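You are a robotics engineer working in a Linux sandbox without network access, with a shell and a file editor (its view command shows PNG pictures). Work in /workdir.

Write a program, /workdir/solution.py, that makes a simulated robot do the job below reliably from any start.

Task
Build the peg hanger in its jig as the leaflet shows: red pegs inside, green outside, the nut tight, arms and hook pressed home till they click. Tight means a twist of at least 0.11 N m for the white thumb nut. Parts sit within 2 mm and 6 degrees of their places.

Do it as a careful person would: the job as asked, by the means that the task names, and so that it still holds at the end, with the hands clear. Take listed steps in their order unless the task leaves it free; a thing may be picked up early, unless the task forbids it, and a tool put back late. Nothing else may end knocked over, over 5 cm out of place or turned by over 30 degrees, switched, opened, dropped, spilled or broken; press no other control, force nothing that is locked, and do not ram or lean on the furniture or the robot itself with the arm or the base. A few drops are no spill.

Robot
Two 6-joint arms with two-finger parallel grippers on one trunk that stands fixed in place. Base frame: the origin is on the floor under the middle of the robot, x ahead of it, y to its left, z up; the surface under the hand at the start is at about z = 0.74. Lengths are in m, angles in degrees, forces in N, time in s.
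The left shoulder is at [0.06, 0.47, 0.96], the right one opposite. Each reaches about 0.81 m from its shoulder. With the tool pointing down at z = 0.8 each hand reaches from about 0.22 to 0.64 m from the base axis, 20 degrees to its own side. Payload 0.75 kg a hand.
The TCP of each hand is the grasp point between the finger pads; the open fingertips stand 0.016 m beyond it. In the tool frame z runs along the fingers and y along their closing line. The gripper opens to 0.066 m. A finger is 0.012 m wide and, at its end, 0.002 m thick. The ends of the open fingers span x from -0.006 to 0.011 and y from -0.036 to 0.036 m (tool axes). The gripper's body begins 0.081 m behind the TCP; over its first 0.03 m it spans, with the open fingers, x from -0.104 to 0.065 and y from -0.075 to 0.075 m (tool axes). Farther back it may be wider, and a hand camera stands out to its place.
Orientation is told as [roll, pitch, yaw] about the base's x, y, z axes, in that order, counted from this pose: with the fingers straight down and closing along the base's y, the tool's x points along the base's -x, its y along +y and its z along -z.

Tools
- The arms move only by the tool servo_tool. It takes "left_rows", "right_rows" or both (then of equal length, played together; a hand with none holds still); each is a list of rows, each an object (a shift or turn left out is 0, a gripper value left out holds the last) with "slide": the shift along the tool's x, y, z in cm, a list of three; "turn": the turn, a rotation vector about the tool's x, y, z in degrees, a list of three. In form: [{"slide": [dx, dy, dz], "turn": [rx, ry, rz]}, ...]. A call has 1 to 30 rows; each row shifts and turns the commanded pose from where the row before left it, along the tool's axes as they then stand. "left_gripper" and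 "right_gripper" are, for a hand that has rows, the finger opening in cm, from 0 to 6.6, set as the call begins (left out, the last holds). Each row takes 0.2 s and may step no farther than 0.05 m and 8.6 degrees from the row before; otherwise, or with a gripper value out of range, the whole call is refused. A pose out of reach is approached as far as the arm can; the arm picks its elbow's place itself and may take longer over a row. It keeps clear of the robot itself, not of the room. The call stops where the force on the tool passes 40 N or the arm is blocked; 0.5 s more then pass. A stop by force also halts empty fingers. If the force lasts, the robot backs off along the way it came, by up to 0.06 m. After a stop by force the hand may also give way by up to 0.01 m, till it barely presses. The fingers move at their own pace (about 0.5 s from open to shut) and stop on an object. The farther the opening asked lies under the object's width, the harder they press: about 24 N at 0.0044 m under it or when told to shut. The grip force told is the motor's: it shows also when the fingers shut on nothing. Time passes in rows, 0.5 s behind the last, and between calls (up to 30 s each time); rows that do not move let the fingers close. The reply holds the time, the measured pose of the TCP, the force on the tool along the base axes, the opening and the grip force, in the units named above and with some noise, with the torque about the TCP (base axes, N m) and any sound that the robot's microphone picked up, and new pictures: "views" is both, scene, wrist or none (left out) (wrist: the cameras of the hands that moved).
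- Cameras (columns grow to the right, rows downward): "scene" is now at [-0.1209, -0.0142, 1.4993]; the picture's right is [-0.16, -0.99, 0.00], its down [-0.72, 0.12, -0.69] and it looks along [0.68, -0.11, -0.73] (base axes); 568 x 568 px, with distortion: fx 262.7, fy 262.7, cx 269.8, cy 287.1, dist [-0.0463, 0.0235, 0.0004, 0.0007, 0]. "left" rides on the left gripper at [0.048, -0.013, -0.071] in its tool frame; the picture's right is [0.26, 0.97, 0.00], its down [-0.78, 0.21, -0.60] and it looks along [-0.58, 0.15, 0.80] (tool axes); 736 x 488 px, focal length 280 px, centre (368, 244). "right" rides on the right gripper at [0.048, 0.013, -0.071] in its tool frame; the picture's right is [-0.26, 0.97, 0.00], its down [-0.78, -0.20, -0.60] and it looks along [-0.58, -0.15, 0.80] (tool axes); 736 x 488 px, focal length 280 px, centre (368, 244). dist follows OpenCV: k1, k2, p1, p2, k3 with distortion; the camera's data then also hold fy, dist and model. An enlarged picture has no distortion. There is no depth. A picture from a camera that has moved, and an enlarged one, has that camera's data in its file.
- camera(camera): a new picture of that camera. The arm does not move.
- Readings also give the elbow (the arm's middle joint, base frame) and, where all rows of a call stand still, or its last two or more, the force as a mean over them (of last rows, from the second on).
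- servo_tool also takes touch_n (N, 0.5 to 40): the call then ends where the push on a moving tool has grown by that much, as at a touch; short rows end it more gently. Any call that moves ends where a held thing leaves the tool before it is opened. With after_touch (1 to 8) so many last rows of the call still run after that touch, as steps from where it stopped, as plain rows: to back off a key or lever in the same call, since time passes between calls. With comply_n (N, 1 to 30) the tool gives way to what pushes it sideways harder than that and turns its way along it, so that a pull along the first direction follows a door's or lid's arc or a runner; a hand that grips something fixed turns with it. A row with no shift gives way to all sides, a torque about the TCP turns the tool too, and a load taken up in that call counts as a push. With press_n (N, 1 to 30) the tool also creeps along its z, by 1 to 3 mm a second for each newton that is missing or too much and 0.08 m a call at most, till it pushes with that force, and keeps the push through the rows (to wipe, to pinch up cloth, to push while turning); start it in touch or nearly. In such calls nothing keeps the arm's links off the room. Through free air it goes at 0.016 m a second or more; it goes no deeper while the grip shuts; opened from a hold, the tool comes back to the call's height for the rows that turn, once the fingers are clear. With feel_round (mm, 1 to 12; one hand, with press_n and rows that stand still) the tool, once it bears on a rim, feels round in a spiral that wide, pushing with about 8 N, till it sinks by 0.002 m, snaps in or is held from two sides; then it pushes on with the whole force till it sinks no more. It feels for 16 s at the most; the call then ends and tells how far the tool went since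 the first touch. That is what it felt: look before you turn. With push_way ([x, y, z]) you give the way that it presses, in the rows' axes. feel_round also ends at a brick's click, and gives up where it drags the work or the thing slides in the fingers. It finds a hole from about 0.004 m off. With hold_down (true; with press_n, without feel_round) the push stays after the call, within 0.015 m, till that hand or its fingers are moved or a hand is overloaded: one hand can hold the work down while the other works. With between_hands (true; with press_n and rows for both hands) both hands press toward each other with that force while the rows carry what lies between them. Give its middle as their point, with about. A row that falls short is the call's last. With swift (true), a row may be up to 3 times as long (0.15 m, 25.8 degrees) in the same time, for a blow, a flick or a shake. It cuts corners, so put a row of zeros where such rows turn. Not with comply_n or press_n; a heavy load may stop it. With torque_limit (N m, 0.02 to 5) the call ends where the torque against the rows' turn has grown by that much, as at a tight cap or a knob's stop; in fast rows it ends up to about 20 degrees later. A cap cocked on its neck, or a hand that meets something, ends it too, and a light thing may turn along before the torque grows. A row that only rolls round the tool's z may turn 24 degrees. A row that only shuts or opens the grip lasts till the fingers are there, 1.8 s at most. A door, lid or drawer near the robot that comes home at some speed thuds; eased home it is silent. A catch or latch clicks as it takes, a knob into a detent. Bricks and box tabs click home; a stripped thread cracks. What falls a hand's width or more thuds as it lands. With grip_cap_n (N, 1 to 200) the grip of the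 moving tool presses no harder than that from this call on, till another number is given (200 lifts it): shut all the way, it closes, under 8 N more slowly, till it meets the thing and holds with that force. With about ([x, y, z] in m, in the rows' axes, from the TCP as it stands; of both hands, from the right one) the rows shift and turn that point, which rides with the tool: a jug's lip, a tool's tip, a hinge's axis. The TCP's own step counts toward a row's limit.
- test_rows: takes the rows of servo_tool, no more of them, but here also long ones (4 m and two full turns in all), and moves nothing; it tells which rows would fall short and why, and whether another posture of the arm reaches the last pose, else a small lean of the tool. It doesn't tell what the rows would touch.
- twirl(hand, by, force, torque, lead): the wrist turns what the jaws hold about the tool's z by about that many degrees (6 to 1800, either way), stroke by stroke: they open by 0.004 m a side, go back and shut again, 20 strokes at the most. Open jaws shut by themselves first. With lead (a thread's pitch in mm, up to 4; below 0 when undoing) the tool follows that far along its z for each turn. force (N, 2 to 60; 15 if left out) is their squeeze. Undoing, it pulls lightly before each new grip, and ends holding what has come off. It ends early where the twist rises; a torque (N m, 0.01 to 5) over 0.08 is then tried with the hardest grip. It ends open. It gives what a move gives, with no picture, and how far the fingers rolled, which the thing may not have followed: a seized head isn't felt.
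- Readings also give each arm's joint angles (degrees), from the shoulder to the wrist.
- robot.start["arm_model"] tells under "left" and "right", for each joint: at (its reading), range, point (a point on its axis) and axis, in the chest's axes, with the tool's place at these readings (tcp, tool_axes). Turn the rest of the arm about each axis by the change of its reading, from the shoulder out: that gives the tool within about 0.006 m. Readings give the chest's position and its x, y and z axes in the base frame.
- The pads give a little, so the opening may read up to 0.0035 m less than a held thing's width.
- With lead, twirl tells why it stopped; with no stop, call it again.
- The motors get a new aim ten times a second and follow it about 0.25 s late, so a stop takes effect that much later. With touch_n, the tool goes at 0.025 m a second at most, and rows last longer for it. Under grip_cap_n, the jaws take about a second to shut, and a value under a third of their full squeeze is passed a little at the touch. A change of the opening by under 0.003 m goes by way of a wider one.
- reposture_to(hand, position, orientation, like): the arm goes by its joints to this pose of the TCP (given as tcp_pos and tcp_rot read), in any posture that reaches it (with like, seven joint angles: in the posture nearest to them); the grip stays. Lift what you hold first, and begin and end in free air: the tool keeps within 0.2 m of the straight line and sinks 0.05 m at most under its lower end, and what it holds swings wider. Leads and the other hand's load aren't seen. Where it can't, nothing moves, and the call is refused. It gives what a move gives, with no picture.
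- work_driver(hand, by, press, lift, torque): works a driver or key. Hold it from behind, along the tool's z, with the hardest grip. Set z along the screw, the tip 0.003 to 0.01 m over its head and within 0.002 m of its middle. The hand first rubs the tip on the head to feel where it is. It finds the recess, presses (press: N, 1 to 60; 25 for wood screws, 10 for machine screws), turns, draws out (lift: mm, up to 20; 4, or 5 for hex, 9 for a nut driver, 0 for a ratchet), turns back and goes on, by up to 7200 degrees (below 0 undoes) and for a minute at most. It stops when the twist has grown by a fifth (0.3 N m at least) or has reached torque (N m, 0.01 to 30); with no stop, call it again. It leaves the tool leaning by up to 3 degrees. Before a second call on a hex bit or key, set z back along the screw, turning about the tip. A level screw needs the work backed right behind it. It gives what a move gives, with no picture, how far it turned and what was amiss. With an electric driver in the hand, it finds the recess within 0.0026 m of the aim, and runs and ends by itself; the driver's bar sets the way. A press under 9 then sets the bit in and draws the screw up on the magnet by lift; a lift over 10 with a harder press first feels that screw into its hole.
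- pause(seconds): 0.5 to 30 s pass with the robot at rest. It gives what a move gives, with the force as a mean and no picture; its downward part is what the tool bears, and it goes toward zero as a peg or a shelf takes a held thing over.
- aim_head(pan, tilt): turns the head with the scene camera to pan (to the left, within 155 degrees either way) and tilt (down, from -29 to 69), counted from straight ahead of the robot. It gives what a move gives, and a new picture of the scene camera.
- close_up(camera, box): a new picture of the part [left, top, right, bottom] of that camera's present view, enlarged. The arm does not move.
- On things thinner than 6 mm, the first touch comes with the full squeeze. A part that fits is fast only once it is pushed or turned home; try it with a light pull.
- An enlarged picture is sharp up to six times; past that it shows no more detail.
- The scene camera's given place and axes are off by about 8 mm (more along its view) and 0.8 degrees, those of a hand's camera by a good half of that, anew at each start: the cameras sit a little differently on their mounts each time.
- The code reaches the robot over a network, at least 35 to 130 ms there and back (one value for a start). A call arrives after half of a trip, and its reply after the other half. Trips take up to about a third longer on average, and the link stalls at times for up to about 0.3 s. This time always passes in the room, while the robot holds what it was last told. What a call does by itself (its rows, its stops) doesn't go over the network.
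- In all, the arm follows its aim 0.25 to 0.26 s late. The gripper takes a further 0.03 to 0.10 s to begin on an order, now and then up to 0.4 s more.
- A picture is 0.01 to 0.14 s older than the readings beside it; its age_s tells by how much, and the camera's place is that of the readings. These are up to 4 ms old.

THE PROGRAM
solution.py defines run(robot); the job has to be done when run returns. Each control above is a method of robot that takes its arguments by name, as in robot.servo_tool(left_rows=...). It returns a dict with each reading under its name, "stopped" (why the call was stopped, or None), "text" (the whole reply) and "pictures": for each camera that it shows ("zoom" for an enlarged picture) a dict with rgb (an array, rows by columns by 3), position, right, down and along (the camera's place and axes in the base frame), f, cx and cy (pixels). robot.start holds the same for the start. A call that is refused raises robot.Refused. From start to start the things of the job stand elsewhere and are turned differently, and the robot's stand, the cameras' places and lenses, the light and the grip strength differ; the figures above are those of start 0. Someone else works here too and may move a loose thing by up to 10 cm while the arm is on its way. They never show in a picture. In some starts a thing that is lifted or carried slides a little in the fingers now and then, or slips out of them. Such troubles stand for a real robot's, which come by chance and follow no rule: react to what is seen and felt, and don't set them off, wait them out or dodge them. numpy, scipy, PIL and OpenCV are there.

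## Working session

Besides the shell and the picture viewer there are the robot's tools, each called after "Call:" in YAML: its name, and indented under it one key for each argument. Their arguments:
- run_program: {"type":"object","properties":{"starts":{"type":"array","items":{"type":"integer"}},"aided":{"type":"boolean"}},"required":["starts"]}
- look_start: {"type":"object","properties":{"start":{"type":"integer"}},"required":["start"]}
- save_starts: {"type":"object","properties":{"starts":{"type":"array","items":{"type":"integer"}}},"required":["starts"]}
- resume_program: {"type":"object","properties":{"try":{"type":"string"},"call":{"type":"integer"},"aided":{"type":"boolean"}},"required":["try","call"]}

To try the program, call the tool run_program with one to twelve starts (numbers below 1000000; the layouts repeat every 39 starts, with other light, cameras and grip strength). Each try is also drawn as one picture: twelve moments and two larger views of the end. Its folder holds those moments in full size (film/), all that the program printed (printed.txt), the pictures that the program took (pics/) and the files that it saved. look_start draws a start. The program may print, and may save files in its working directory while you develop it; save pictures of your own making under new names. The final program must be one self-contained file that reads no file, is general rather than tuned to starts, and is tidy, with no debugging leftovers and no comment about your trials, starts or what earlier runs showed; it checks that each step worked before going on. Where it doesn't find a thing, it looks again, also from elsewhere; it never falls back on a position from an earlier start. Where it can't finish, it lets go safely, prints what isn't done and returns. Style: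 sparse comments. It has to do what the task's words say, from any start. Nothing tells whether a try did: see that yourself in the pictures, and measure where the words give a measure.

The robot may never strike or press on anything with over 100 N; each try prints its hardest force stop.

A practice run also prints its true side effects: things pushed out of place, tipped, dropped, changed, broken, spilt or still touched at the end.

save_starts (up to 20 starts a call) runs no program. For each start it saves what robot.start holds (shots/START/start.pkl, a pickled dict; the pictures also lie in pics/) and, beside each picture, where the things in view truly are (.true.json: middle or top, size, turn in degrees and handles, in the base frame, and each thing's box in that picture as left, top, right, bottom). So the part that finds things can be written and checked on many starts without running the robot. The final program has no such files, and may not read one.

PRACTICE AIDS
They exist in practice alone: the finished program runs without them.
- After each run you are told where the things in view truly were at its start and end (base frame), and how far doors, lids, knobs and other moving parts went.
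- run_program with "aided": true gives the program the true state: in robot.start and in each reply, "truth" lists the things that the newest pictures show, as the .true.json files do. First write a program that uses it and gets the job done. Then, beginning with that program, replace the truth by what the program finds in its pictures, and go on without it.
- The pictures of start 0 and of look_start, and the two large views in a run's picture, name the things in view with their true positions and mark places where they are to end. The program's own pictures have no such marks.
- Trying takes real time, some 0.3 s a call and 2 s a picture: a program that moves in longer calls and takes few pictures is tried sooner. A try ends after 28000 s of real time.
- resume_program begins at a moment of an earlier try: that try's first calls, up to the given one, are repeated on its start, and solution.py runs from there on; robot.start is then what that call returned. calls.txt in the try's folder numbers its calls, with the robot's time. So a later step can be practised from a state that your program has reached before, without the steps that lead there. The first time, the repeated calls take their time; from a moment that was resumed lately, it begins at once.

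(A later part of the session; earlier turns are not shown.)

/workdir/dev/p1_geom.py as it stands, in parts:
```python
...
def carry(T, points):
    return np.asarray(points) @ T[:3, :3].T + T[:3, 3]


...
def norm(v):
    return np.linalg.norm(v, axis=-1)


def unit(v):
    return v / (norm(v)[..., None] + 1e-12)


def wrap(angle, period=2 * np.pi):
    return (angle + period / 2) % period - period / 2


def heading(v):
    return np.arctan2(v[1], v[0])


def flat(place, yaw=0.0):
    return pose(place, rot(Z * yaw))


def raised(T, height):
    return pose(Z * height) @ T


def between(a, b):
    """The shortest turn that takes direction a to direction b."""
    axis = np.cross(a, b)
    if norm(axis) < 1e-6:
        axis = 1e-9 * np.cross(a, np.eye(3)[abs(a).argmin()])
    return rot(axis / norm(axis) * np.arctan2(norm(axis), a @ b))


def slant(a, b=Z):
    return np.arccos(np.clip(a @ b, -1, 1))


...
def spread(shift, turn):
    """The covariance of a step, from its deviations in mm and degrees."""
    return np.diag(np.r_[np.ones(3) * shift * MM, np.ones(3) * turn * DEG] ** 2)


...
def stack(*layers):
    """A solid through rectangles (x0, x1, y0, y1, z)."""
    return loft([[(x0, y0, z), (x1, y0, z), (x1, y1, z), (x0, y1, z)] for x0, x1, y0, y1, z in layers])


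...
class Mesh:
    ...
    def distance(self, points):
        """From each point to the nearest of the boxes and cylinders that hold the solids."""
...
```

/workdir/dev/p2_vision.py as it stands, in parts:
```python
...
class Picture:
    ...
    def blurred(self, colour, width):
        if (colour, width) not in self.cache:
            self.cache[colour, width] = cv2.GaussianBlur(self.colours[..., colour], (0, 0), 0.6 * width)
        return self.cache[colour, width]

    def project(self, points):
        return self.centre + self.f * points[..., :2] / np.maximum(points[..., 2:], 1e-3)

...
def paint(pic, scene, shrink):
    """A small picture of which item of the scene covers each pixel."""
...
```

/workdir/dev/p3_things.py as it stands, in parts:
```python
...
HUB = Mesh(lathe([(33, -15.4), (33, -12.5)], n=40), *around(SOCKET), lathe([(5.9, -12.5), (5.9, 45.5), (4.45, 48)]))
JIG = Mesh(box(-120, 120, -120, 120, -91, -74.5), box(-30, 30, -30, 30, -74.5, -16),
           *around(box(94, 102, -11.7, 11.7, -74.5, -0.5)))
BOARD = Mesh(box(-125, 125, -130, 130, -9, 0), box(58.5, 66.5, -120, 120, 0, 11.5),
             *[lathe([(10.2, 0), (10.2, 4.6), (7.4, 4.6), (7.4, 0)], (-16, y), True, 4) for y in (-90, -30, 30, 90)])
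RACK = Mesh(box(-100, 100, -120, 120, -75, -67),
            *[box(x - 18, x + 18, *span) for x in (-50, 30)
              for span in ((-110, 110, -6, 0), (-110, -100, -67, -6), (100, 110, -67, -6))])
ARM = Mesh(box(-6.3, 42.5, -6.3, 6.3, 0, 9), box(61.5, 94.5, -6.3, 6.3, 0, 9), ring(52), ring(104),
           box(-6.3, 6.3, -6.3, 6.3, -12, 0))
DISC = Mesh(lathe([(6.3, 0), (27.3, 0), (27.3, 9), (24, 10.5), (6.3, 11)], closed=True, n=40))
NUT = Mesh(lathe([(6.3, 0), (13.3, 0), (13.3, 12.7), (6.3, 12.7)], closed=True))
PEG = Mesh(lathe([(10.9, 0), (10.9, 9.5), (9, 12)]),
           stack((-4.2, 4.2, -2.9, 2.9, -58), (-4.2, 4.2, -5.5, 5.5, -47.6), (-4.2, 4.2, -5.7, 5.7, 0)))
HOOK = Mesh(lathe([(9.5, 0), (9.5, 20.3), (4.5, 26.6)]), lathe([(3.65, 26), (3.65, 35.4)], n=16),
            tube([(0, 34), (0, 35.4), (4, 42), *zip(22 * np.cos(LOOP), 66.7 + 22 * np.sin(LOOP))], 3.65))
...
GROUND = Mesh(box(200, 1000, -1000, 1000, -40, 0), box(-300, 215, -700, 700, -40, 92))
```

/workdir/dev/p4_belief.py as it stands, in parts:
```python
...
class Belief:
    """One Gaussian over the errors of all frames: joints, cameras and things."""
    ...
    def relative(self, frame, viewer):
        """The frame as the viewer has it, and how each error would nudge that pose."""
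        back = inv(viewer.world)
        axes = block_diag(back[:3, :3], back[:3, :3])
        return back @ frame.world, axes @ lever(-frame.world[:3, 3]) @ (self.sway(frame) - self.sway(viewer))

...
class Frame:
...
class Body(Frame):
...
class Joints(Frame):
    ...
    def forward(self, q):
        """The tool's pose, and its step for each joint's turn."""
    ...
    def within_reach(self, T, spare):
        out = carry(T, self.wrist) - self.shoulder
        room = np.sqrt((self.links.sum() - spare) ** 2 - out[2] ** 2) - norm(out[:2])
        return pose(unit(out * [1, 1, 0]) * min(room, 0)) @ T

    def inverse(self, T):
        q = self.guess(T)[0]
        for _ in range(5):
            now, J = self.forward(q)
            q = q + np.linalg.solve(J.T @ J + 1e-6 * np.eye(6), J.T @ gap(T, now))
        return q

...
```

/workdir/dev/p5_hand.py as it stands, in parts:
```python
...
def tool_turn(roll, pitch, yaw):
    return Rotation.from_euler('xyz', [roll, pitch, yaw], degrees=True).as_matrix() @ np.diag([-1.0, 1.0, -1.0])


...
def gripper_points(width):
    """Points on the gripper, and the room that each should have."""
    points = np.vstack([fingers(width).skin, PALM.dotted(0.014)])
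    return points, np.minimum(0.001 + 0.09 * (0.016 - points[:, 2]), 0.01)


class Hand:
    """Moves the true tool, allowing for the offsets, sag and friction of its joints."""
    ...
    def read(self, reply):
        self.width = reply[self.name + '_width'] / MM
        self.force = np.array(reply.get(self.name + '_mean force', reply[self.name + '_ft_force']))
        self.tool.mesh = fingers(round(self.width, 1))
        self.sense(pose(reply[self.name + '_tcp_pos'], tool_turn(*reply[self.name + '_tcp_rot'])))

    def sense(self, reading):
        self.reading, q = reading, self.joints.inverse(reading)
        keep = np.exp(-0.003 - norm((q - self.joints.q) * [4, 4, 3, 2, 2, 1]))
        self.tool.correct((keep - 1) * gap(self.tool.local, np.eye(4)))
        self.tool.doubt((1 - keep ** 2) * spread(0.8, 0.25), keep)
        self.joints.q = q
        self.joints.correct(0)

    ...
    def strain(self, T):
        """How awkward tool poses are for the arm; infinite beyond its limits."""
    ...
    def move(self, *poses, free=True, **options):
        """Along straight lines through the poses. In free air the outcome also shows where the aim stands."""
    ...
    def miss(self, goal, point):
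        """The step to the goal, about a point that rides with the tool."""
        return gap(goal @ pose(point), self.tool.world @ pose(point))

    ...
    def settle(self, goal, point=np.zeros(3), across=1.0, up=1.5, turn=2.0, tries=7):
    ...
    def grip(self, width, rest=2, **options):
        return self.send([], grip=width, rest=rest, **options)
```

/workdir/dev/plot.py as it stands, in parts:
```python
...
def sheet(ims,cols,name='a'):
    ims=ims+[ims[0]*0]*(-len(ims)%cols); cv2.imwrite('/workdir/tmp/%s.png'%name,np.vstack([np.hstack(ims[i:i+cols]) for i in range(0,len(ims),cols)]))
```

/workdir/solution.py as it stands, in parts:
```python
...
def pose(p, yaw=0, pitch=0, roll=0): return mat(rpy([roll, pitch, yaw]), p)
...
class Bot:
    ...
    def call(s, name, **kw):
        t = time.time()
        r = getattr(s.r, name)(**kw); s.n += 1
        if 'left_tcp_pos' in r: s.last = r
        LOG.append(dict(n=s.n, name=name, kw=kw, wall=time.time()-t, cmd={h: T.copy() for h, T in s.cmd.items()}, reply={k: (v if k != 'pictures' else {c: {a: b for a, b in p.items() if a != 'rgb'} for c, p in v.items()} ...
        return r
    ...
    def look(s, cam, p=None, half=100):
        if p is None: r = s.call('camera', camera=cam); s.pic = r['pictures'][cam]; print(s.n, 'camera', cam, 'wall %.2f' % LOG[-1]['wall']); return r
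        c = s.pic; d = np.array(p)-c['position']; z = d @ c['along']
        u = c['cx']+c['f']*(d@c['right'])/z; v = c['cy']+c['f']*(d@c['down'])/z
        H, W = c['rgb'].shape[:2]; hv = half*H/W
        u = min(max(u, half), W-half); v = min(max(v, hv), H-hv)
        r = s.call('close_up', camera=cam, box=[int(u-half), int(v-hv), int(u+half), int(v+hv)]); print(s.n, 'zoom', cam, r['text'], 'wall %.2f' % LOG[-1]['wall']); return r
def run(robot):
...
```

```bash
cd /workdir/dev; cat >> p3_things.py <<'E'


class Kind:
    """A sort of part: where it is pinched, how far the fingertips pass that point, and how it can lie."""

    def __init__(self, mesh, pinch, width, depth, weight, downs):
        self.mesh, self.pinch, self.width, self.depth = mesh, np.array(pinch) * MM, width, depth * MM
        planes = ConvexHull(mesh.points).equations
        heights = -planes @ np.r_[np.array(weight) * MM, 1]
        faces = [planes[np.where(planes[:, :3] @ down > 0.9, heights, 1).argmin()] for down in downs]
        self.rests = [pose(-Z * face[3], between(face[:3], -Z)) for face in faces]


ARMS = Kind(ARM, (24, 0, 4.5), 12.6, 6, (44, 0, 3), (-Z, Z, Y, -Y))
DISCS = Kind(DISC, (0, 0, 5), 54.6, 3.5, (0, 0, 5), (-Z, Z))
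NUTS = Kind(NUT, (0, 0, 7), 26.6, 4.5, (0, 0, 6), (-Z, Z, X))
PEGS = Kind(PEG, (0, 0, 6), 21.8, 4.5, (0, 0, -12), (X, Y))
HOOKS = Kind(HOOK, (0, 0, 12), 19, 7, (0, 0, 35), (-Z, Y, -Y))
E
cat > p6_bench.py <<'E'


# ---------------------------------------------------------------- the bench

TURNS = np.array([flat((0, 0, 0), yaw) for yaw in np.arange(24) * 15 * DEG])


class Trouble(Exception):
    pass


class Part(Body):
    def __init__(self, name, kind, colour, holder, place, yaw=0):
        super().__init__(name, kind.mesh, colour, holder, flat(np.array(place) * MM, yaw * DEG),
                         spread([0.7, 0.7, 0.2], [0.4, 0.4, 1.5]))
        self.kind, self.rise = kind, 0.066 if kind is PEGS else 0.025


def grasps(kind, W):
    """Tool poses that pinch a part lying at W."""
    if kind is ARMS:
        lines = [s * axis for axis in W[:3, 1:3].T for s in (1, -1) if abs(axis[2]) < 0.3]
    elif abs(W[2, 2]) > 0.8:
        lines = TURNS[:, :3, 1] @ W[:3, :3].T
    else:
        lines = [s * unit(np.cross(W[:3, 2], Z)) for s in (1, -1)]
    centre = carry(W, kind.pinch)
    depth = min(kind.depth, centre[2] - carry(W, kind.mesh.points)[:, 2].min() - 1.5 * MM)
    poses = []
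    for y in lines:
        for lean in np.arange(-48, 49, 4) * DEG:
            z = rot(y * lean) @ unit(y * y[2] - Z)
            R = np.array([np.cross(y, z), y, z]).T
            beyond = (depth - 5 * MM * abs(np.sin(lean))) / np.cos(lean)
            poses.append(pose(centre - R @ [3 * MM, 0, 16 * MM - beyond], R))
    return np.array(poses).reshape(-1, 4, 4)


class Bench:
    """The robot and the things before it: looking, keeping clear, and choosing grips."""

    def __init__(self, robot):
        self.robot, self.belief, self.sounds = robot, Belief(), ''
        self.hands = [Hand(name, robot.start, self.belief, self.call) for name in ('left', 'right')]
        self.room = Frame(self.belief, None, np.eye(4), spread(0, 0))
        self.head = Frame(self.belief, None, Picture(robot.start['pictures']['scene']).told, spread(10, 0.8))
        self.lenses, self.wood = dict(robot.start['pictures']), {}
        self.table = Body('table', GROUND, WOOD, self.room, flat(Z * 0.74), spread([0, 0, 2], 0))
        self.things = [self.table]

    def call(self, name, **arguments):
        reply = getattr(self.robot, name)(**arguments)
        if 'left_tcp_pos' in reply:
            for hand in self.hands:
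                hand.read(reply)
        self.sounds += ' '.join(line for line in reply['text'].lower().splitlines() if 'sound' in line)
        return reply

    def other(self, hand):
        return self.hands[hand is self.hands[0]]

    def snap(self, hand, points=None, margin=0.0):
        """A picture from that hand, or from the head; enlarged round the points if there are any."""
        name, camera = (hand.name, hand.camera) if hand else ('scene', self.head)
        if points is None:
            data = self.call('camera', camera=name)['pictures'][name]
        else:
            lens = self.lenses[name]
            size = np.array(lens['rgb'].shape[1::-1])
            seen = carry(inv(camera.world), points)
            depth = np.maximum(seen[:, 2:], 0.03)
            pixels, extra = lens['f'] * seen[:, :2] / depth + [lens['cx'], lens['cy']], lens['f'] * margin / depth
            low, high = np.maximum((pixels - extra).min(0), 0), np.minimum((pixels + extra).max(0), size)
            half = size / 2 * np.clip(((high - low) / size).max(), 1 / 6, 0.9)
            middle = np.clip((low + high) / 2, half, size - half)
            area = [int(v) for v in (*(middle - half), *(middle + half))]
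            data = self.call('close_up', camera=name, box=area)['pictures']['zoom']
        pic = Picture(data, self.wood.get(name))
        self.wood[name] = pic.wood
        if hand:
            hand.sense(pic.told @ inv(hand.mount))
        return pic

    def visible(self, hand):
        return self.things + [h.tool for h in self.hands] + [h.palm for h in self.hands if h is not hand]

    def look(self, hand, bodies, focus=None):
        """Updates the bodies from one picture; tells how well each fitted."""
        camera = hand.camera if hand else self.head
        doubt = 0
        for body in focus or bodies:
            G = self.belief.relative(body, camera)[1]
            doubt = max(doubt, np.sqrt(np.trace((G @ self.belief.cov @ G.T)[:2, :2])))
        pic = self.snap(hand, np.vstack([carry(b.world, b.mesh.skin) for b in focus or bodies]), 0.006 + 2 * doubt)
        return [track(pic, camera, body, self.visible(hand)) for body in bodies]

    def room_for(self, points, bodies):
        """The least distance from each point to the bodies, up to 3 cm."""
        least = np.full(len(points), 0.03)
        for body, W in bodies:
            local = carry(inv(W), points)
            near = ((local > body.mesh.points.min(0) - 0.03) & (local < body.mesh.points.max(0) + 0.03)).all(1)
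            if near.any():
                least[near] = np.minimum(least[near], body.mesh.distance(local[near]))
        return least

    def obstacles(self, *but):
        return [(b, b.world) for b in self.things if b not in but]

    def crowding(self, T, width, bodies):
        """A cost for how near the gripper comes to things on its way straight down to T."""
        points, wanted = gripper_points(min(round(width), OPEN))
        points = carry(T, points)
        room = self.room_for(np.vstack([points + Z * up for up in (0, 0.012, 0.03)]), bodies)
        return np.inf if room.min() < 0 else 6 * max(0, (1 - room / (1.5 * np.tile(wanted, 3))).max()) ** 2 * 4

    def best_carry(self, part, start, lift, goals, drop, careful=True):
        """The cheapest (cost, hand, tool pose on the part, goal) that takes the part from start to one of the goals."""
        picks = grasps(part.kind, start)
        holds = inv(start) @ picks
        places = goals[:, None] @ holds
        costs = np.array([np.maximum(hand.strain(picks), hand.strain(raised(picks, lift)))
                          + np.maximum(hand.strain(places), hand.strain(raised(places, drop))) for hand in self.hands])
        if part.kind is ARMS:
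            costs += 8 * (holds[:, 0, 0] > 0)
        others, known, best = self.obstacles(part), {}, (np.inf, None, None, None)

        def crowding(T, W, spare):
            key = (spare, *np.rint(T[:3].ravel() * 500))
            if key not in known:
                known[key] = self.crowding(T, part.kind.width + spare, others + [(part, W)])
            return known[key]

        for k in np.argsort(costs, None)[:3000]:
            h, g, i = np.unravel_index(k, costs.shape)
            cost = costs[h, g, i]
            if cost >= best[0] or len(known) > 250:
                break
            if careful:
                cost += crowding(picks[i], start, 14)
            if careful and cost < best[0]:
                cost += crowding(places[g, i], goals[g], 8)
            if cost < best[0]:
                best = cost, self.hands[h], holds[i], goals[g]
        return best

    def best_relay(self, part, goals, drop):
        """A carry to a free place on the table from which the part can reach the goals."""
        options, others, top = [], self.obstacles(part, self.table), self.table.place[2]
        rest = part.kind.rests[0]
        for x in np.arange(0.27, 0.42, 0.025):
            for y in np.arange(-0.075, 0.08, 0.025):
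                spots = flat((x, y, top)) @ TURNS @ rest
                for group in [spots] if part.kind in (DISCS, NUTS) else spots[::2, None]:
                    if self.room_for(carry(group[0], part.mesh.skin), others).min() > 0.025:
                        cost = self.best_carry(part, part.world, part.rise, group, 0.025, False)[0]
                        if cost < np.inf:
                            options.append((cost + self.best_carry(part, group[0], 0.025, goals, drop, False)[0], group))
        best = np.inf, None, None, None
        for cost, group in sorted(options, key=lambda option: option[0])[:12]:
            if cost < best[0]:
                cost, *carrying = self.best_carry(part, part.world, part.rise, group, 0.025)
                if cost < best[0]:
                    cost += self.best_carry(part, carrying[2], 0.025, goals, drop)[0]
                if cost < best[0]:
                    best = cost, *carrying
        return best

    def travel(self, hand, goal, grip=None):
        """Through free air, no higher than needed."""
        points = gripper_points(round(max(hand.width, grip or 0)))[0][::2]
        if hand.held:
            points = np.vstack([points, carry(hand.held.local, hand.held.mesh.skin)])
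        partner = self.other(hand)
        bodies = self.obstacles(hand.held) + [(b, b.world) for b in (partner.tool, partner.palm)]
        start, goal = hand.tool.world, hand.joints.within_reach(goal, 0.004)
        a, b = hand.joints.inverse(start), hand.joints.inverse(goal)
        n = int(norm((b - a) * [0.6, 0.4, 0.3, 0.2, 0.2, 0.14]) / 0.035) + 1
        way = [hand.joints.forward(a + (b - a) * t)[0] for t in np.linspace(0, 1, 2 * n + 1)]
        best = -np.inf, None
        for level in min(start[2, 3], goal[2, 3]) + np.arange(0, 0.26, 0.02):
            path = [hand.joints.within_reach(raised(T, max(0, level - T[2, 3])), 0.004) for T in way]
            room = self.room_for(np.vstack([carry(T, points) for T in path[1:-1]]), bodies).min()
            best = max(best, (room, path), key=lambda option: option[0])
            if room > 0.02:
                break
        path = [start, *best[1][::2], goal]
        hand.move(*[T for T, last in zip(path[1:], path) if norm(gap(T, last)) > 1e-3] or [goal], grip=grip, rest=2)

    def park(self, hand):
        self.travel(hand, pose(hand.joints.shoulder * [1, 1.06, 1] + [0.28, 0, 0.05], tool_turn(0, 0, 0)))

    def viewing(self, hand, point, distance, lean):
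        """A pose from which the hand's camera sees the point between its fingers, looking away from its shoulder."""
        eye = hand.camera.local[:3, 3]
        sight = unit(-eye)
        yaw = heading(point - hand.joints.shoulder) - heading(tool_turn(0, -lean, 0) @ sight)
        R = tool_turn(0, -lean, yaw / DEG)
        return pose(point - R @ (eye + distance * sight), R)

    def watch(self, hand, point):
        self.travel(hand, self.viewing(hand, point, 0.33, 30), OPEN)

    def calibrate(self, hand):
        """Finds where the camera sits by the hand's own fingers."""
        fits = []
        for width in (OPEN, 40, 24):
            hand.grip(width, 3)
            if width == OPEN:
                fits.append(track(self.snap(hand), hand.camera, hand.tool, []))
            tips = np.array([(0.003, side * width / 2 * MM, 0.008) for side in (1, -1)])
            fits.append(track(self.snap(hand, carry(hand.tool.world, tips), 0.025), hand.camera, hand.tool, []))
        hand.grip(OPEN)
        return sum((fit or 0) > 0.5 for fit in fits) >= 2

    def locate(self, holder, parts, tiles):
        """Yields the likeliest places on the table for a holder with its parts."""
        random, found = np.random.default_rng(1), []
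        dots = [(p.colour, carry(inv(holder.world) @ p.world, random.permutation(p.mesh.skin)[:14])) for p in parts]
        for centre, pic in tiles:
            back = inv(self.head.world)
            taken = paint(pic, [(b.mesh, back @ b.world, 0) for b in self.things if b.colour != WOOD], 1) >= 0
            free = 1 - cv2.dilate(taken.astype(np.float32), np.ones((15, 15)))
            maps = {c: (pic.blurred(c, 6) - 0.7 * pic.blurred(c, 30)) * free for c, _ in dots}
            tries = np.r_[centre, 0] + random.uniform(-1, 1, (30000, 3)) * [0.18, 0.16, np.pi]
            for n in range(5):
                turns = Rotation.from_rotvec(tries[:, 2:] * Z).as_matrix().transpose(0, 2, 1)
                places = np.c_[tries[:, :2], np.full(len(tries), holder.place[2])][:, None]
                score = 0
                for colour, points in dots:
                    pixels = pic.project(carry(back, points @ turns + places)).astype(np.float32)
                    score = score + cv2.remap(maps[colour], pixels, None, cv2.INTER_LINEAR).mean(1)
                kept = tries[np.argsort(-score)[:60]]
                tries = np.repeat(kept, 40, 0) + 0.6 ** n * random.normal(size=(2400, 3)) * [0.008, 0.008, 0.07]
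            found.append((score.max(), kept[0]))
        for _, (x, y, yaw) in sorted(found, key=lambda option: -option[0]):
            yield flat((x, y, holder.local[2, 3]), yaw)

    def tiles(self):
        centres = [(0.52, y) for y in (-0.45, -0.15, 0.15, 0.45)]
        return [(c, self.snap(None, np.array([(*c, self.table.place[2] + 0.04)]), 0.3)) for c in centres]
E
cat > p7_job.py <<'E'


# ---------------------------------------------------------------- the job

class Job(Bench):
    def __init__(self, robot):
        super().__init__(robot)
        self.board = Body('board', BOARD, WOOD, self.table, flat(Z * 0.009), spread(0, 0))
        self.rack = Body('rack', RACK, WOOD, self.table, flat(Z * 0.075), spread(0, 0))
        self.jig = Body('jig', JIG, WOOD, self.table, flat(Z * 0.091), spread(0, 0))
        self.hub = Body('hub', HUB, PURPLE, self.jig, np.eye(4), spread(0.1, 0.1))
        self.arms = [Part('arm', ARMS, WHITE, self.board, (-16, y, 12)) for y in (90, 30, -30, -90)]
        self.disc = Part('cover disc', DISCS, PURPLE, self.board, (-80, 80, 0))
        self.nut = Part('thumb nut', NUTS, WHITE, self.board, (-80, 0, 0))
        self.hook = Part('hook', HOOKS, PURPLE, self.board, (-80, -80, 0), -90)
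        self.reds = [Part('red peg', PEGS, RED, self.rack, (-50, y, 0)) for y in (75, 25, -25, -75)]
        self.greens = [Part('green peg', PEGS, GREEN, self.rack, (30, y, 0)) for y in (75, 25, -25, -75)]

    def survey(self):
        for hand in self.hands:
            hand.move(raised(hand.tool.world, max(0, 1.03 - hand.tool.place[2])))
            self.park(hand)
            if not self.calibrate(hand):
                raise Trouble(f'the {hand.name} camera does not show its fingers')
        self.snap(None)
        tiles = self.tiles()
        for holder, parts in ((self.board, [self.disc, *self.arms, self.nut, self.hook]),
                              (self.rack, self.reds + self.greens), (self.jig, [self.hub])):
            for place in self.locate(holder, parts, tiles):
                if holder is self.jig:
                    place = flat(place[:3, 3], wrap(heading(place[:3, 0]), np.pi / 2))
                holder.put(self.table, place, spread([8, 8, 0.3], [0.05, 0.05, 25 if holder is self.jig else 4]))
                self.things += [holder, *parts]
                fits = self.look(None, parts)
                if np.mean([(fit or 0) > 0.5 for fit in fits]) > 0.5:
                    break
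                del self.things[-1 - len(parts):]
            else:
                raise Trouble(f'the {holder.name} is not to be seen')

    def nearest(self, body):
        return min(self.hands, key=lambda hand: norm(hand.joints.shoulder - body.place))

    def inspect(self):
        for holder, parts in ((self.board, [self.disc, *self.arms, self.nut, self.hook]),
                              (self.rack, self.reds + self.greens), (self.jig, [self.hub])):
            hand = self.nearest(holder)
            self.travel(hand, self.viewing(hand, holder.place, 0.27, 0), OPEN)
            self.look(hand, parts)

    def pick(self, part, hand, hold):
        wide = min(part.kind.width + 14, OPEN)
        self.travel(hand, raised(part.world @ hold, 0.05), OPEN)
        if not (self.look(hand, [part])[0] or 0) > 0.5:
            return False
        hand.move(raised(part.world @ hold, 0.02), grip=wide, rest=1)
        self.look(hand, [part])
        hand.move(part.world @ hold, pace=0.012, rest=1)
        hand.settle(part.world @ hold, Z * 0.012, across=1.2, up=1.0)
        hand.grip(0, 3)
        if abs(hand.width - part.kind.width + 2) > 4:
            hand.grip(wide)
            hand.move(raised(hand.tool.world, 0.04))
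            return False
        T = inv(hand.tool.world) @ part.world
        centre = carry(T, part.kind.pinch)
        line = unit(T[:3, :3] @ hold[:3, 1] if part.kind is ARMS else np.cross(T[:3, 2], np.cross(Y, T[:3, 2])))
        R = between(line, Y) @ T[:3, :3]
        part.put(hand.tool, pose(centre * [1, 0, 1] - R @ part.kind.pinch, R), spread([1, 0.4, 1], [1.5, 3, 1.5]))
        hand.held = part
        hand.move(raised(hand.tool.world, part.rise), pace=0.012, rest=1)
        self.look(hand, [part])
        return True

    def bring(self, hand, goal):
        """The tool pose that has the held part at the goal."""
        return goal @ inv(hand.held.local)

    def lay(self, hand, goal):
        part = hand.held
        self.travel(hand, self.bring(hand, raised(goal, 0.025)))
        part.doubt(spread(0.5, 1.5))
        self.look(hand, [part])
        hand.move(self.bring(hand, raised(goal, 0.005)), pace=0.012, rest=1)
        hand.settle(self.bring(hand, raised(goal, 0.004)), part.local[:3, 3], across=4, up=2)
        hand.move(self.bring(hand, raised(goal, -0.002)), pace=0.004, free=False, rest=1)
        W = part.world
        hand.grip(part.kind.width + 12, 3)
        yaw = heading(W[:3, 0]) - heading(goal[:3, 0])
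        part.put(self.table, inv(self.table.world) @ pose(np.r_[W[:2, 3], goal[2, 3]], rot(Z * yaw) @ goal[:3, :3]),
                 spread([3, 3, 0.3], [0.4, 0.4, 4]))
        hand.held = None
        hand.move(raised(hand.tool.world, 0.09 if part.kind is HOOKS else 0.04), pace=0.02)
E
cat > dbg.py <<'E'


# ======== dev only
import pickle, time, os
np.set_printoptions(precision=1, suppress=True, linewidth=220)
LOG, OUT, T0 = [], open('trace.txt', 'w'), time.time()
def say(*a):
    print('%4d' % len(LOG), *a, file=OUT); OUT.flush()
def show6(d): return '%s mm %s deg' % (d[:3] / MM, d[3:] / DEG)
class Logged:
    def __init__(s, robot): s.r = robot; s.start = robot.start; s.Refused = getattr(robot, 'Refused', Exception)
    def __getattr__(s, name):
        def f(**kw):
            t = time.time(); r = getattr(s.r, name)(**kw)
            LOG.append(dict(name=name, kw=kw, wall=time.time() - t, reply={k: (v if k != 'pictures' else {c: {a: b for a, b in p.items() if a != 'rgb'} for c, p in v.items()}) for k, v in r.items()}))
            odd = [k + ': ' + str(v) for k, v in r.items() if k not in s.start and 'mean force' not in k and 'allow a turn' not in k and k != 'truth']
            if name not in ('camera', 'close_up') and (odd or r['stopped']): say('   !!', name, odd, r['stopped'])
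            return r
        return f
_track = track
def track(pic, camera, body, bodies):
    before = inv(camera.world) @ body.world
    fit = _track(pic, camera, body, bodies)
    T, G = body.belief.relative(body, camera)
    say('   see', pic.source, body.name, None if fit is None else round(fit, 2), show6(gap(T, before)), 'sd', np.sqrt(np.diag(G @ body.belief.cov @ G.T)) / np.repeat([MM, DEG], 3))
    if not hasattr(pic, 'seen'): pic.seen = []
    pic.seen.append((body, fit)); PENDING[:] = [pic, camera, list(bodies), len(LOG)]
    draw()
    return fit
PENDING = []
def draw():
    pic, camera, bodies, n = PENDING
    bodies = [b for b, _ in pic.seen] + [b for b in bodies if all(b is not c for c, _ in pic.seen)]
    pic.scene = [(b.mesh, inv(camera.world) @ b.world, b.colour) for b in bodies]; SCENES[n] = ([(b.name, b.mesh is b.mesh and (MESHES.get(id(b.mesh)) or ('fingers', WIDTHS.get(id(b.mesh)))), T, c) for b, (m, T, c) in zip(bodies, pic.scene)], [f for _, f in pic.seen], pic.wood)
SCENES, WIDTHS = {}, {}
MESHES = {id(v): k for k, v in list(globals().items()) if isinstance(v, Mesh)}
_fingers = fingers
def fingers(w):
    m = _fingers(w); WIDTHS[id(m)] = w; return m
_snap = Bench.snap
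def snap(s, hand, *a):
    p = _snap(s, hand, *a); p.source = hand.name if hand else 'scene'; return p
Bench.snap = snap
def wrap_hand(name):
    f = getattr(Hand, name)
    def g(s, *a, **k):
        q0 = s.joints.q; r = f(s, *a, **k)
        if name == 'send': LOG[-1].update(hand=s.name, aim=s.aim.copy(), q=s.joints.q.copy(), q0=q0, sag=s.sag(s.joints.q)); return r
        d = gap(s.tool.world, a[-1]) if name == 'move' else gap(s.tool.world, a[0]) if name == 'push' else -s.miss(a[0], a[1] if len(a) > 1 else np.zeros(3)) if name == 'settle' else None
        say(s.name, name, r if name == 'settle' else '', 'at', s.tool.place / MM, '' if d is None else 'err ' + show6(d), 'w %.1f' % s.width, 'F', s.force, ('asked ' + str(a[0][:3] / MM)) if name == 'trim' else '')
        return r
    setattr(Hand, name, g)
for n_ in ('send', 'move', 'settle', 'push', 'grip', 'trim'): wrap_hand(n_)
def truth(job):
    for b in job.things:
        W = b.world; say('  est', b.name, carry(W, b.mesh.middle) / MM, 'yaw %.1f tilt %.1f' % (heading(W[:3, 0]) / DEG, slant(W[:3, 2]) / DEG))
    for h in job.hands: say('  ', h.name, 'offsets', h.joints.offsets / DEG, 'mount', show6(gap(h.camera.local, h.mount)))
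def run(robot):
    r = Logged(robot); job = Job(r)
    try: main(job)
    except Exception:
        import traceback; say(traceback.format_exc()); print(traceback.format_exc()[-600:])
    finally:
        truth(job); say('wall', time.time() - T0, 'cpu', time.process_time())
        pickle.dump((LOG, SCENES, {k: v for k, v in robot.start.items()}), open('log.pkl', 'wb'))
E
cat > mk.py <<'E'
import sys,glob
src=''.join(open(f).read() for f in sorted(glob.glob('/workdir/dev/p[0-9]_*.py')))
if len(sys.argv)>1: src+=open('/workdir/dev/dbg.py').read()+open('/workdir/dev/%s.py'%sys.argv[1]).read()
open('/workdir/solution.py','w').write(src); compile(src,'solution.py','exec'); print(src.count('\n'),'lines')
E
cat > e3.py <<'E'
def tell(name, plan, part):
    cost, hand, hold, goal = plan
    say('PLAN', name, round(cost, 1), hand and hand.name, *(() if hand is None else ('pick lean %.0f yaw %.0f' % (slant(-(part.world @ hold)[:3, 2]) / DEG, heading(-(part.world @ hold)[:3, 0]) / DEG), 'goal', goal[:3, 3] / MM, 'yaw %.0f' % (heading(goal[:3, 0]) / DEG), 'lean %.0f' % (slant(-(goal @ hold)[:3, 2]) / DEG))))
def main(j):
    j.survey(); truth(j); j.inspect(); truth(j)
    for h in j.hands: j.park(h)
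    plan = j.best_relay(j.hook, (j.hub.world @ flat(Z * 0.033, -np.pi / 2))[None], 0.03); tell('hook', plan, j.hook)
    _, hand, hold, goal = plan
    if j.pick(j.hook, hand, hold): j.lay(hand, goal)
    part = j.arms[0]; goals = (j.hub.world @ flat(X * 0.02))[None]
    plan = j.best_relay(part, goals, 0.03); tell('arm', plan, part)
    _, hand, hold, goal = plan
    if j.pick(part, hand, hold): j.lay(hand, goal)
    j.park(hand)
    j.look(None, [j.hook, part])
    plan = j.best_carry(part, part.world, 0.025, goals, 0.03); tell('arm', plan, part)
    _, hand, hold, goal = plan
    if not j.pick(part, hand, hold): return
    j.travel(hand, j.bring(hand, raised(goal, 0.03)))
    eye = j.other(hand); j.watch(eye, j.hub.place)
    for k in range(2):
        j.look(hand, [j.hub, part]); j.look(eye, [j.hub, part])
E
python3 mk.py e3; cat > sim0.py <<'E'
# crude offline check of the planner (no pictures)
import sys,pickle,os
os.chdir('/workdir/tmp'); exec(open('/workdir/solution.py').read())
import json
class R: pass
for s in map(int,sys.argv[1:]):
    r=R(); r.start=pickle.load(open('/workdir/shots/%d/start.pkl'%s,'rb')); j=Job(r)
    th=json.load(open('/workdir/shots/%d/pics/000_scene.true.json'%s))['things']
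    nut=[t for t in th if 'nut' in t['name']][0]; arm=[t for t in th if 'arm' in t['name']][0]; yaw=arm['yaw']*DEG
    j.board.local=flat([*nut['centre'][:2],0.009],yaw)@flat([0.08,0,0]); j.rack.local=flat([0.57,-0.45,0.075]); j.jig.local=flat([0.555,-0.15,0.091])
    j.things+=[j.board,j.rack,j.jig,j.hub,*j.arms,j.disc,j.nut,j.hook,*j.reds,*j.greens]
    say=print; H=j.hub.world
    def do(part,goals,drop,relay=True,final=True):
        t=time.time()
        if relay:
            plan=j.best_relay(part,goals,drop); tell(part.name+' relay %.1fs'%(time.time()-t),plan,part); part.put(j.room,plan[3],spread(1,1)); part.rise=0.025
        if final:
            t=time.time(); plan=j.best_carry(part,part.world,part.rise,goals,drop); tell(part.name+' %.1fs'%(time.time()-t),plan,part); part.put(j.room,goals[0] if plan[3] is None else plan[3],spread(1,1))
    hk=(H@flat(Z*0.033,-np.pi/2))[None]
    do(j.hook,hk,0.03,final=False)
    for a,y in zip(j.arms,(0,90,-90,180)): do(a,(H@flat((0,0,0),y*DEG)@flat(X*0.02))[None],0.025)
    do(j.disc,H@flat(Z*0.009)@TURNS,0.05); do(j.nut,H@flat(Z*0.02)@TURNS,0.035)
    for pegs,x in ((j.reds,0.072),(j.greens,0.124)):
        for p,y in zip(pegs,(0,90,-90,180)): do(p,flat(carry(H@flat((0,0,0),y*DEG),[x,0,0.009]))[None]@TURNS[::12],0.066,False)
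    do(j.hook,hk,0.03,False)
E
python3 sim0.py 0
```

```text
1218 lines
PLAN hook relay 41.0s 15.6 right pick lean 44 yaw 74 goal [270. -50. 740.] yaw 0 lean 44
PLAN arm relay 3.3s 9.0 left pick lean 4 yaw -1 goal [270.   25.  752.6] yaw 60 lean 2
PLAN arm 0.0s 9.0 right pick lean 12 yaw 60 goal [ 575. -150.  831.] yaw 0 lean 18
PLAN arm relay 3.1s 2.0 left pick lean 12 yaw -1 goal [295.   75.  752.6] yaw 120 lean 6
PLAN arm 0.0s 1.8 right pick lean 20 yaw 120 goal [ 555. -130.  831.] yaw 90 lean 26
PLAN arm relay 3.6s 8.7 left pick lean 16 yaw -1 goal [270.   50.  752.6] yaw -60 lean 10
PLAN arm 0.0s 3.0 right pick lean 0 yaw -60 goal [ 555. -170.  831.] yaw -90 lean 6
PLAN arm relay 3.3s 18.3 left pick lean 28 yaw -1 goal [295.    0.  752.6] yaw -30 lean 22
PLAN arm 0.1s 2.7 right pick lean 32 yaw -30 goal [ 535. -150.  831.] yaw 180 lean 26
PLAN cover disc relay 9.4s 0.5 left pick lean 0 yaw -1 goal [320.  50. 740.] yaw 90 lean 0
PLAN cover disc 0.1s 0.5 right pick lean 12 yaw -75 goal [ 555. -150.  840.] yaw -15 lean 12
PLAN thumb nut relay 12.1s 0.5 left pick lean 0 yaw -106 goal [320.  50. 740.] yaw 150 lean 0
PLAN thumb nut 0.1s 0.5 right pick lean 12 yaw 120 goal [ 555. -150.  851.] yaw 45 lean 12
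PLAN red peg 0.0s 2.9 right pick lean 28 yaw 45 goal [ 627. -150.  840.] yaw 0 lean 28
PLAN red peg 0.0s 1.9 right pick lean 24 yaw 45 goal [555. -78. 840.] yaw 0 lean 24
PLAN red peg 0.0s 0.1 right pick lean 4 yaw 60 goal [ 555. -222.  840.] yaw 180 lean 4
PLAN red peg 0.0s 0.0 right pick lean 0 yaw -45 goal [ 483. -150.  840.] yaw 180 lean 0
PLAN green peg 0.0s 8.4 right pick lean 40 yaw 45 goal [ 679. -150.  840.] yaw 0 lean 40
PLAN green peg 0.0s 3.4 right pick lean 32 yaw 45 goal [555. -26. 840.] yaw 0 lean 32
PLAN green peg 0.0s 0.0 right pick lean 0 yaw -45 goal [ 555. -274.  840.] yaw 180 lean 0
PLAN green peg 0.0s 0.0 right pick lean 0 yaw -45 goal [ 431. -150.  840.] yaw 180 lean 0
PLAN hook 0.3s 3.0 right pick lean 28 yaw 165 goal [ 555. -150.  864.] yaw -90 lean 28
```

```bash
cd /workdir/dev; cat > ed.py <<'E'
def sub(f,*pairs):
    f='/workdir/dev/'+f; s=open(f).read()
    for a,b in zip(pairs[::2],pairs[1::2]):
        assert s.count(a)==1,(f,s.count(a),a)
        s=s.replace(a,b)
    open(f,'w').write(s)
def swap(f,start,end,new):
    f='/workdir/dev/'+f; s=open(f).read(); assert s.count(start)==1,(s.count(start),start); a=s.index(start); b=s.index(end,a+1) if end else len(s)
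    open(f,'w').write(s[:a]+new+s[b:])
E
python3 - <<'E'
from ed import *
swap('p6_bench.py','def grasps','class Bench','''def grasps(kind, W):
    """Tool poses that pinch a part lying at W."""
    if kind.sides:
        lines = [s * axis for axis in kind.sides @ W[:3, :3].T for s in (1, -1) if abs(axis[2]) < 0.3]
    elif abs(W[2, 2]) > 0.8:
        lines = TURNS[:, :3, 1] @ W[:3, :3].T
    else:
        lines = [s * unit(np.cross(W[:3, 2], Z)) for s in (1, -1)]
    centre = carry(W, kind.pinch)
    depth = min(kind.depth, centre[2] - carry(W, kind.mesh.points)[:, 2].min() - 1.5 * MM)
    y, lean = np.repeat(np.reshape(lines, (-1, 3)), len(LEANS), 0), np.tile(LEANS, len(lines))[:, None]
    down = unit(y * y[:, 2:] - Z)
    z = down * np.cos(lean) + np.cross(y, down) * np.sin(lean)
    x, beyond = np.cross(y, z), (depth - 5 * MM * abs(np.sin(lean))) / np.cos(lean)
    poses = np.tile(np.eye(4), (len(y), 1, 1))
    poses[:, :3] = np.stack([x, y, z, centre - 3 * MM * x - (16 * MM - beyond) * z], -1)
    return poses


''')
sub('p6_bench.py',"for yaw in np.arange(24) * 15 * DEG])\n","for yaw in np.arange(24) * 15 * DEG])\nLEANS = np.arange(-48, 49, 4) * DEG\n",
"def best_relay(self, part, goals, drop):","def best_relay(self, part, goals, drop, middle=0.0):",
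"""        for x in np.arange(0.27, 0.42, 0.025):
            for y in np.arange(-0.075, 0.08, 0.025):
                spots = flat((x, y, top)) @ TURNS @ rest
                for group in [spots] if part.kind in (DISCS, NUTS) else spots[::2, None]:
""","""        for x in (0.3, 0.33, 0.36, 0.39):
            for y in middle + np.arange(-2, 3) * 0.03:
                spots = flat((x, y, top)) @ TURNS[::2] @ rest
                for group in spots[:, None] if part.kind.sides else [spots]:
""")
sub('p3_things.py',"def __init__(self, mesh, pinch, width, depth, weight, downs):","def __init__(self, mesh, pinch, width, depth, weight, downs, sides=()):",
"        planes = Conv","        self.sides = sides\n        planes = Conv","(-Z, Z, Y, -Y))","(-Z, Z, Y, -Y), (Y, Z))","(-Z, Y, -Y))","(-Z, Y, -Y), (Y, X))")
sub('e3.py',"[None], 0.03); tell('hook'","[None], 0.03, -0.15); tell('hook'")
sub('sim0.py',"j.best_relay(part,goals,drop)","j.best_relay(part,goals,drop,-0.15*(part is j.hook))")
E
python3 mk.py e3; python3 sim0.py 0 | grep -v peg; wc -l p?_*.py
```

```text
1219 lines
PLAN hook relay 2.2s 8.2 left pick lean 28 yaw -91 goal [330. -90. 740.] yaw -60 lean 28
PLAN arm relay 1.1s 1.2 left pick lean 4 yaw -1 goal [300.   30.  752.6] yaw 0 lean 2
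PLAN arm 0.0s 1.2 right pick lean 16 yaw -0 goal [ 575. -150.  831.] yaw 0 lean 22
PLAN arm relay 1.3s 2.0 left pick lean 12 yaw -1 goal [330.   30.  752.6] yaw 60 lean 6
PLAN arm 0.0s 1.8 right pick lean 20 yaw 60 goal [ 555. -130.  831.] yaw 90 lean 26
PLAN arm relay 0.9s 1.1 left pick lean 20 yaw -1 goal [300.    0.  752.6] yaw 0 lean 14
PLAN arm 0.0s 0.1 right pick lean 8 yaw -0 goal [ 555. -170.  831.] yaw -90 lean 2
PLAN arm relay 1.3s 3.0 left pick lean 32 yaw -1 goal [390.   30.  752.6] yaw -90 lean 26
PLAN arm 0.0s 0.0 right pick lean 4 yaw -90 goal [ 535. -150.  831.] yaw 180 lean 2
PLAN cover disc relay 4.4s 0.5 left pick lean 0 yaw -1 goal [390.  30. 740.] yaw 0 lean 0
PLAN cover disc 0.0s 0.5 right pick lean 12 yaw -165 goal [ 555. -150.  840.] yaw -15 lean 12
PLAN thumb nut relay 3.6s 0.5 left pick lean 0 yaw 29 goal [390.   0. 740.] yaw 90 lean 0
PLAN thumb nut 0.0s 0.5 right pick lean 12 yaw 90 goal [ 555. -150.  851.] yaw 60 lean 12
PLAN hook 0.1s 5.1 right pick lean 28 yaw 120 goal [ 555. -150.  864.] yaw -90 lean 28
  190 p1_geom.py
  200 p2_vision.py
   70 p3_things.py
  200 p4_belief.py
  138 p5_hand.py
  241 p6_bench.py
   93 p7_job.py
 1132 total
```

Call:
run_program:
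  starts: [0]

```text
start 0: the program ran to its end; ended at 163 s after 101 calls; force stops 1, the hardest at 40 N; side effects: hand brush tipped; wash basin tipped; wash basin on the floor; wash tee on the floor; hand brush was pushed out of place; wash basin was pushed out of place; picture: runs/005_start0/film.png
truly, at the start (base frame, m): white hanger arm middle [0.619, 0.249, 0.759], turned -1.0 degrees; red hanging peg middle [0.511, -0.37, 0.792], turned -91.0 degrees; green hanging peg middle [0.591, -0.371, 0.792], turned -91.0 degrees; white hanger arm middle [0.618, 0.189, 0.759], turned -1.0 degrees; red hanging peg middle [0.511, -0.42, 0.792], turned -91.0 degrees; green hanging peg middle [0.591, -0.421, 0.792], turned -91.0 degrees; white hanger arm middle [0.617, 0.129, 0.759], turned -1.0 degrees; red hanging peg middle [0.51, -0.47, 0.792], turned -91.0 degrees; green hanging peg middle [0.59, -0.471, 0.792], turned -91.0 degrees; white hanger arm middle [0.616, 0.069, 0.759], turned -1.0 degrees; red hanging peg middle [0.51, -0.52, 0.792], turned -91.0 degrees; green hanging peg middle [0.59, -0.521, 0.792], turned -91.0 degrees; purple cover disc middle [0.501, 0.241, 0.754], turned 89.0 degrees; white thumb nut middle [0.499, 0.161, 0.755], turned 89.0 degrees; purple swivel hook middle [0.498, 0.081, 0.795], turned -91.0 degrees; orange t-shirt middle [0.611, 0.479, 0.775], its own corners (two of the hem, then the upper outer ends) [[0.583, 0.445, 0.746], [0.594, 0.503, 0.745], [0.579, 0.565, 0.745], [0.648, 0.431, 0.745]], the middle of its top edge [0.627, 0.535, 0.766], 20% lying open
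truly, at the end (base frame, m): white hanger arm middle [0.523, 0.522, 0.759], turned -9.0 degrees; red hanging peg middle [0.511, -0.37, 0.792], turned -91.0 degrees; green hanging peg middle [0.591, -0.371, 0.792], turned -91.0 degrees; white hanger arm middle [0.513, 0.466, 0.759], turned -7.0 degrees; red hanging peg middle [0.511, -0.42, 0.792], turned -91.0 degrees; green hanging peg middle [0.591, -0.421, 0.792], turned -91.0 degrees; white hanger arm middle [0.505, 0.404, 0.759], turned -8.0 degrees; red hanging peg middle [0.51, -0.47, 0.792], turned -91.0 degrees; green hanging peg middle [0.59, -0.471, 0.792], turned -91.0 degrees; white hanger arm middle [0.496, 0.345, 0.759], turned -9.0 degrees; red hanging peg middle [0.51, -0.52, 0.792], turned -91.0 degrees; green hanging peg middle [0.59, -0.521, 0.792], turned -91.0 degrees; purple cover disc middle [0.403, 0.531, 0.754], turned 81.0 degrees; white thumb nut middle [0.392, 0.451, 0.755], turned 82.0 degrees; purple swivel hook middle [0.38, 0.372, 0.795], turned -98.0 degrees; arm board middle [0.471, 0.44, 0.75], turned -99.0 degrees
Traceback (most recent call last):
  File "solution.py", line 1192, in run
    try: main(job)
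         ~~~~^^^^^
  File "solution.py", line 1215, in main
    if not j.pick(part, hand, hold): return
           ~~~~~~^^^^^^^^^^^^^^^^^^
  File "solution.py", line 1092, in pick
    self.travel(hand, raised(part.world @ hold, 0.05), OPEN)
                             ~~~~~~~~~~~^~~~~~
ValueError: matmul: Input operand 1 does not have enough dimensions (has 0, gufunc core with signature (n?,k),(k,m?)->(n?,m?) requires 1)
```

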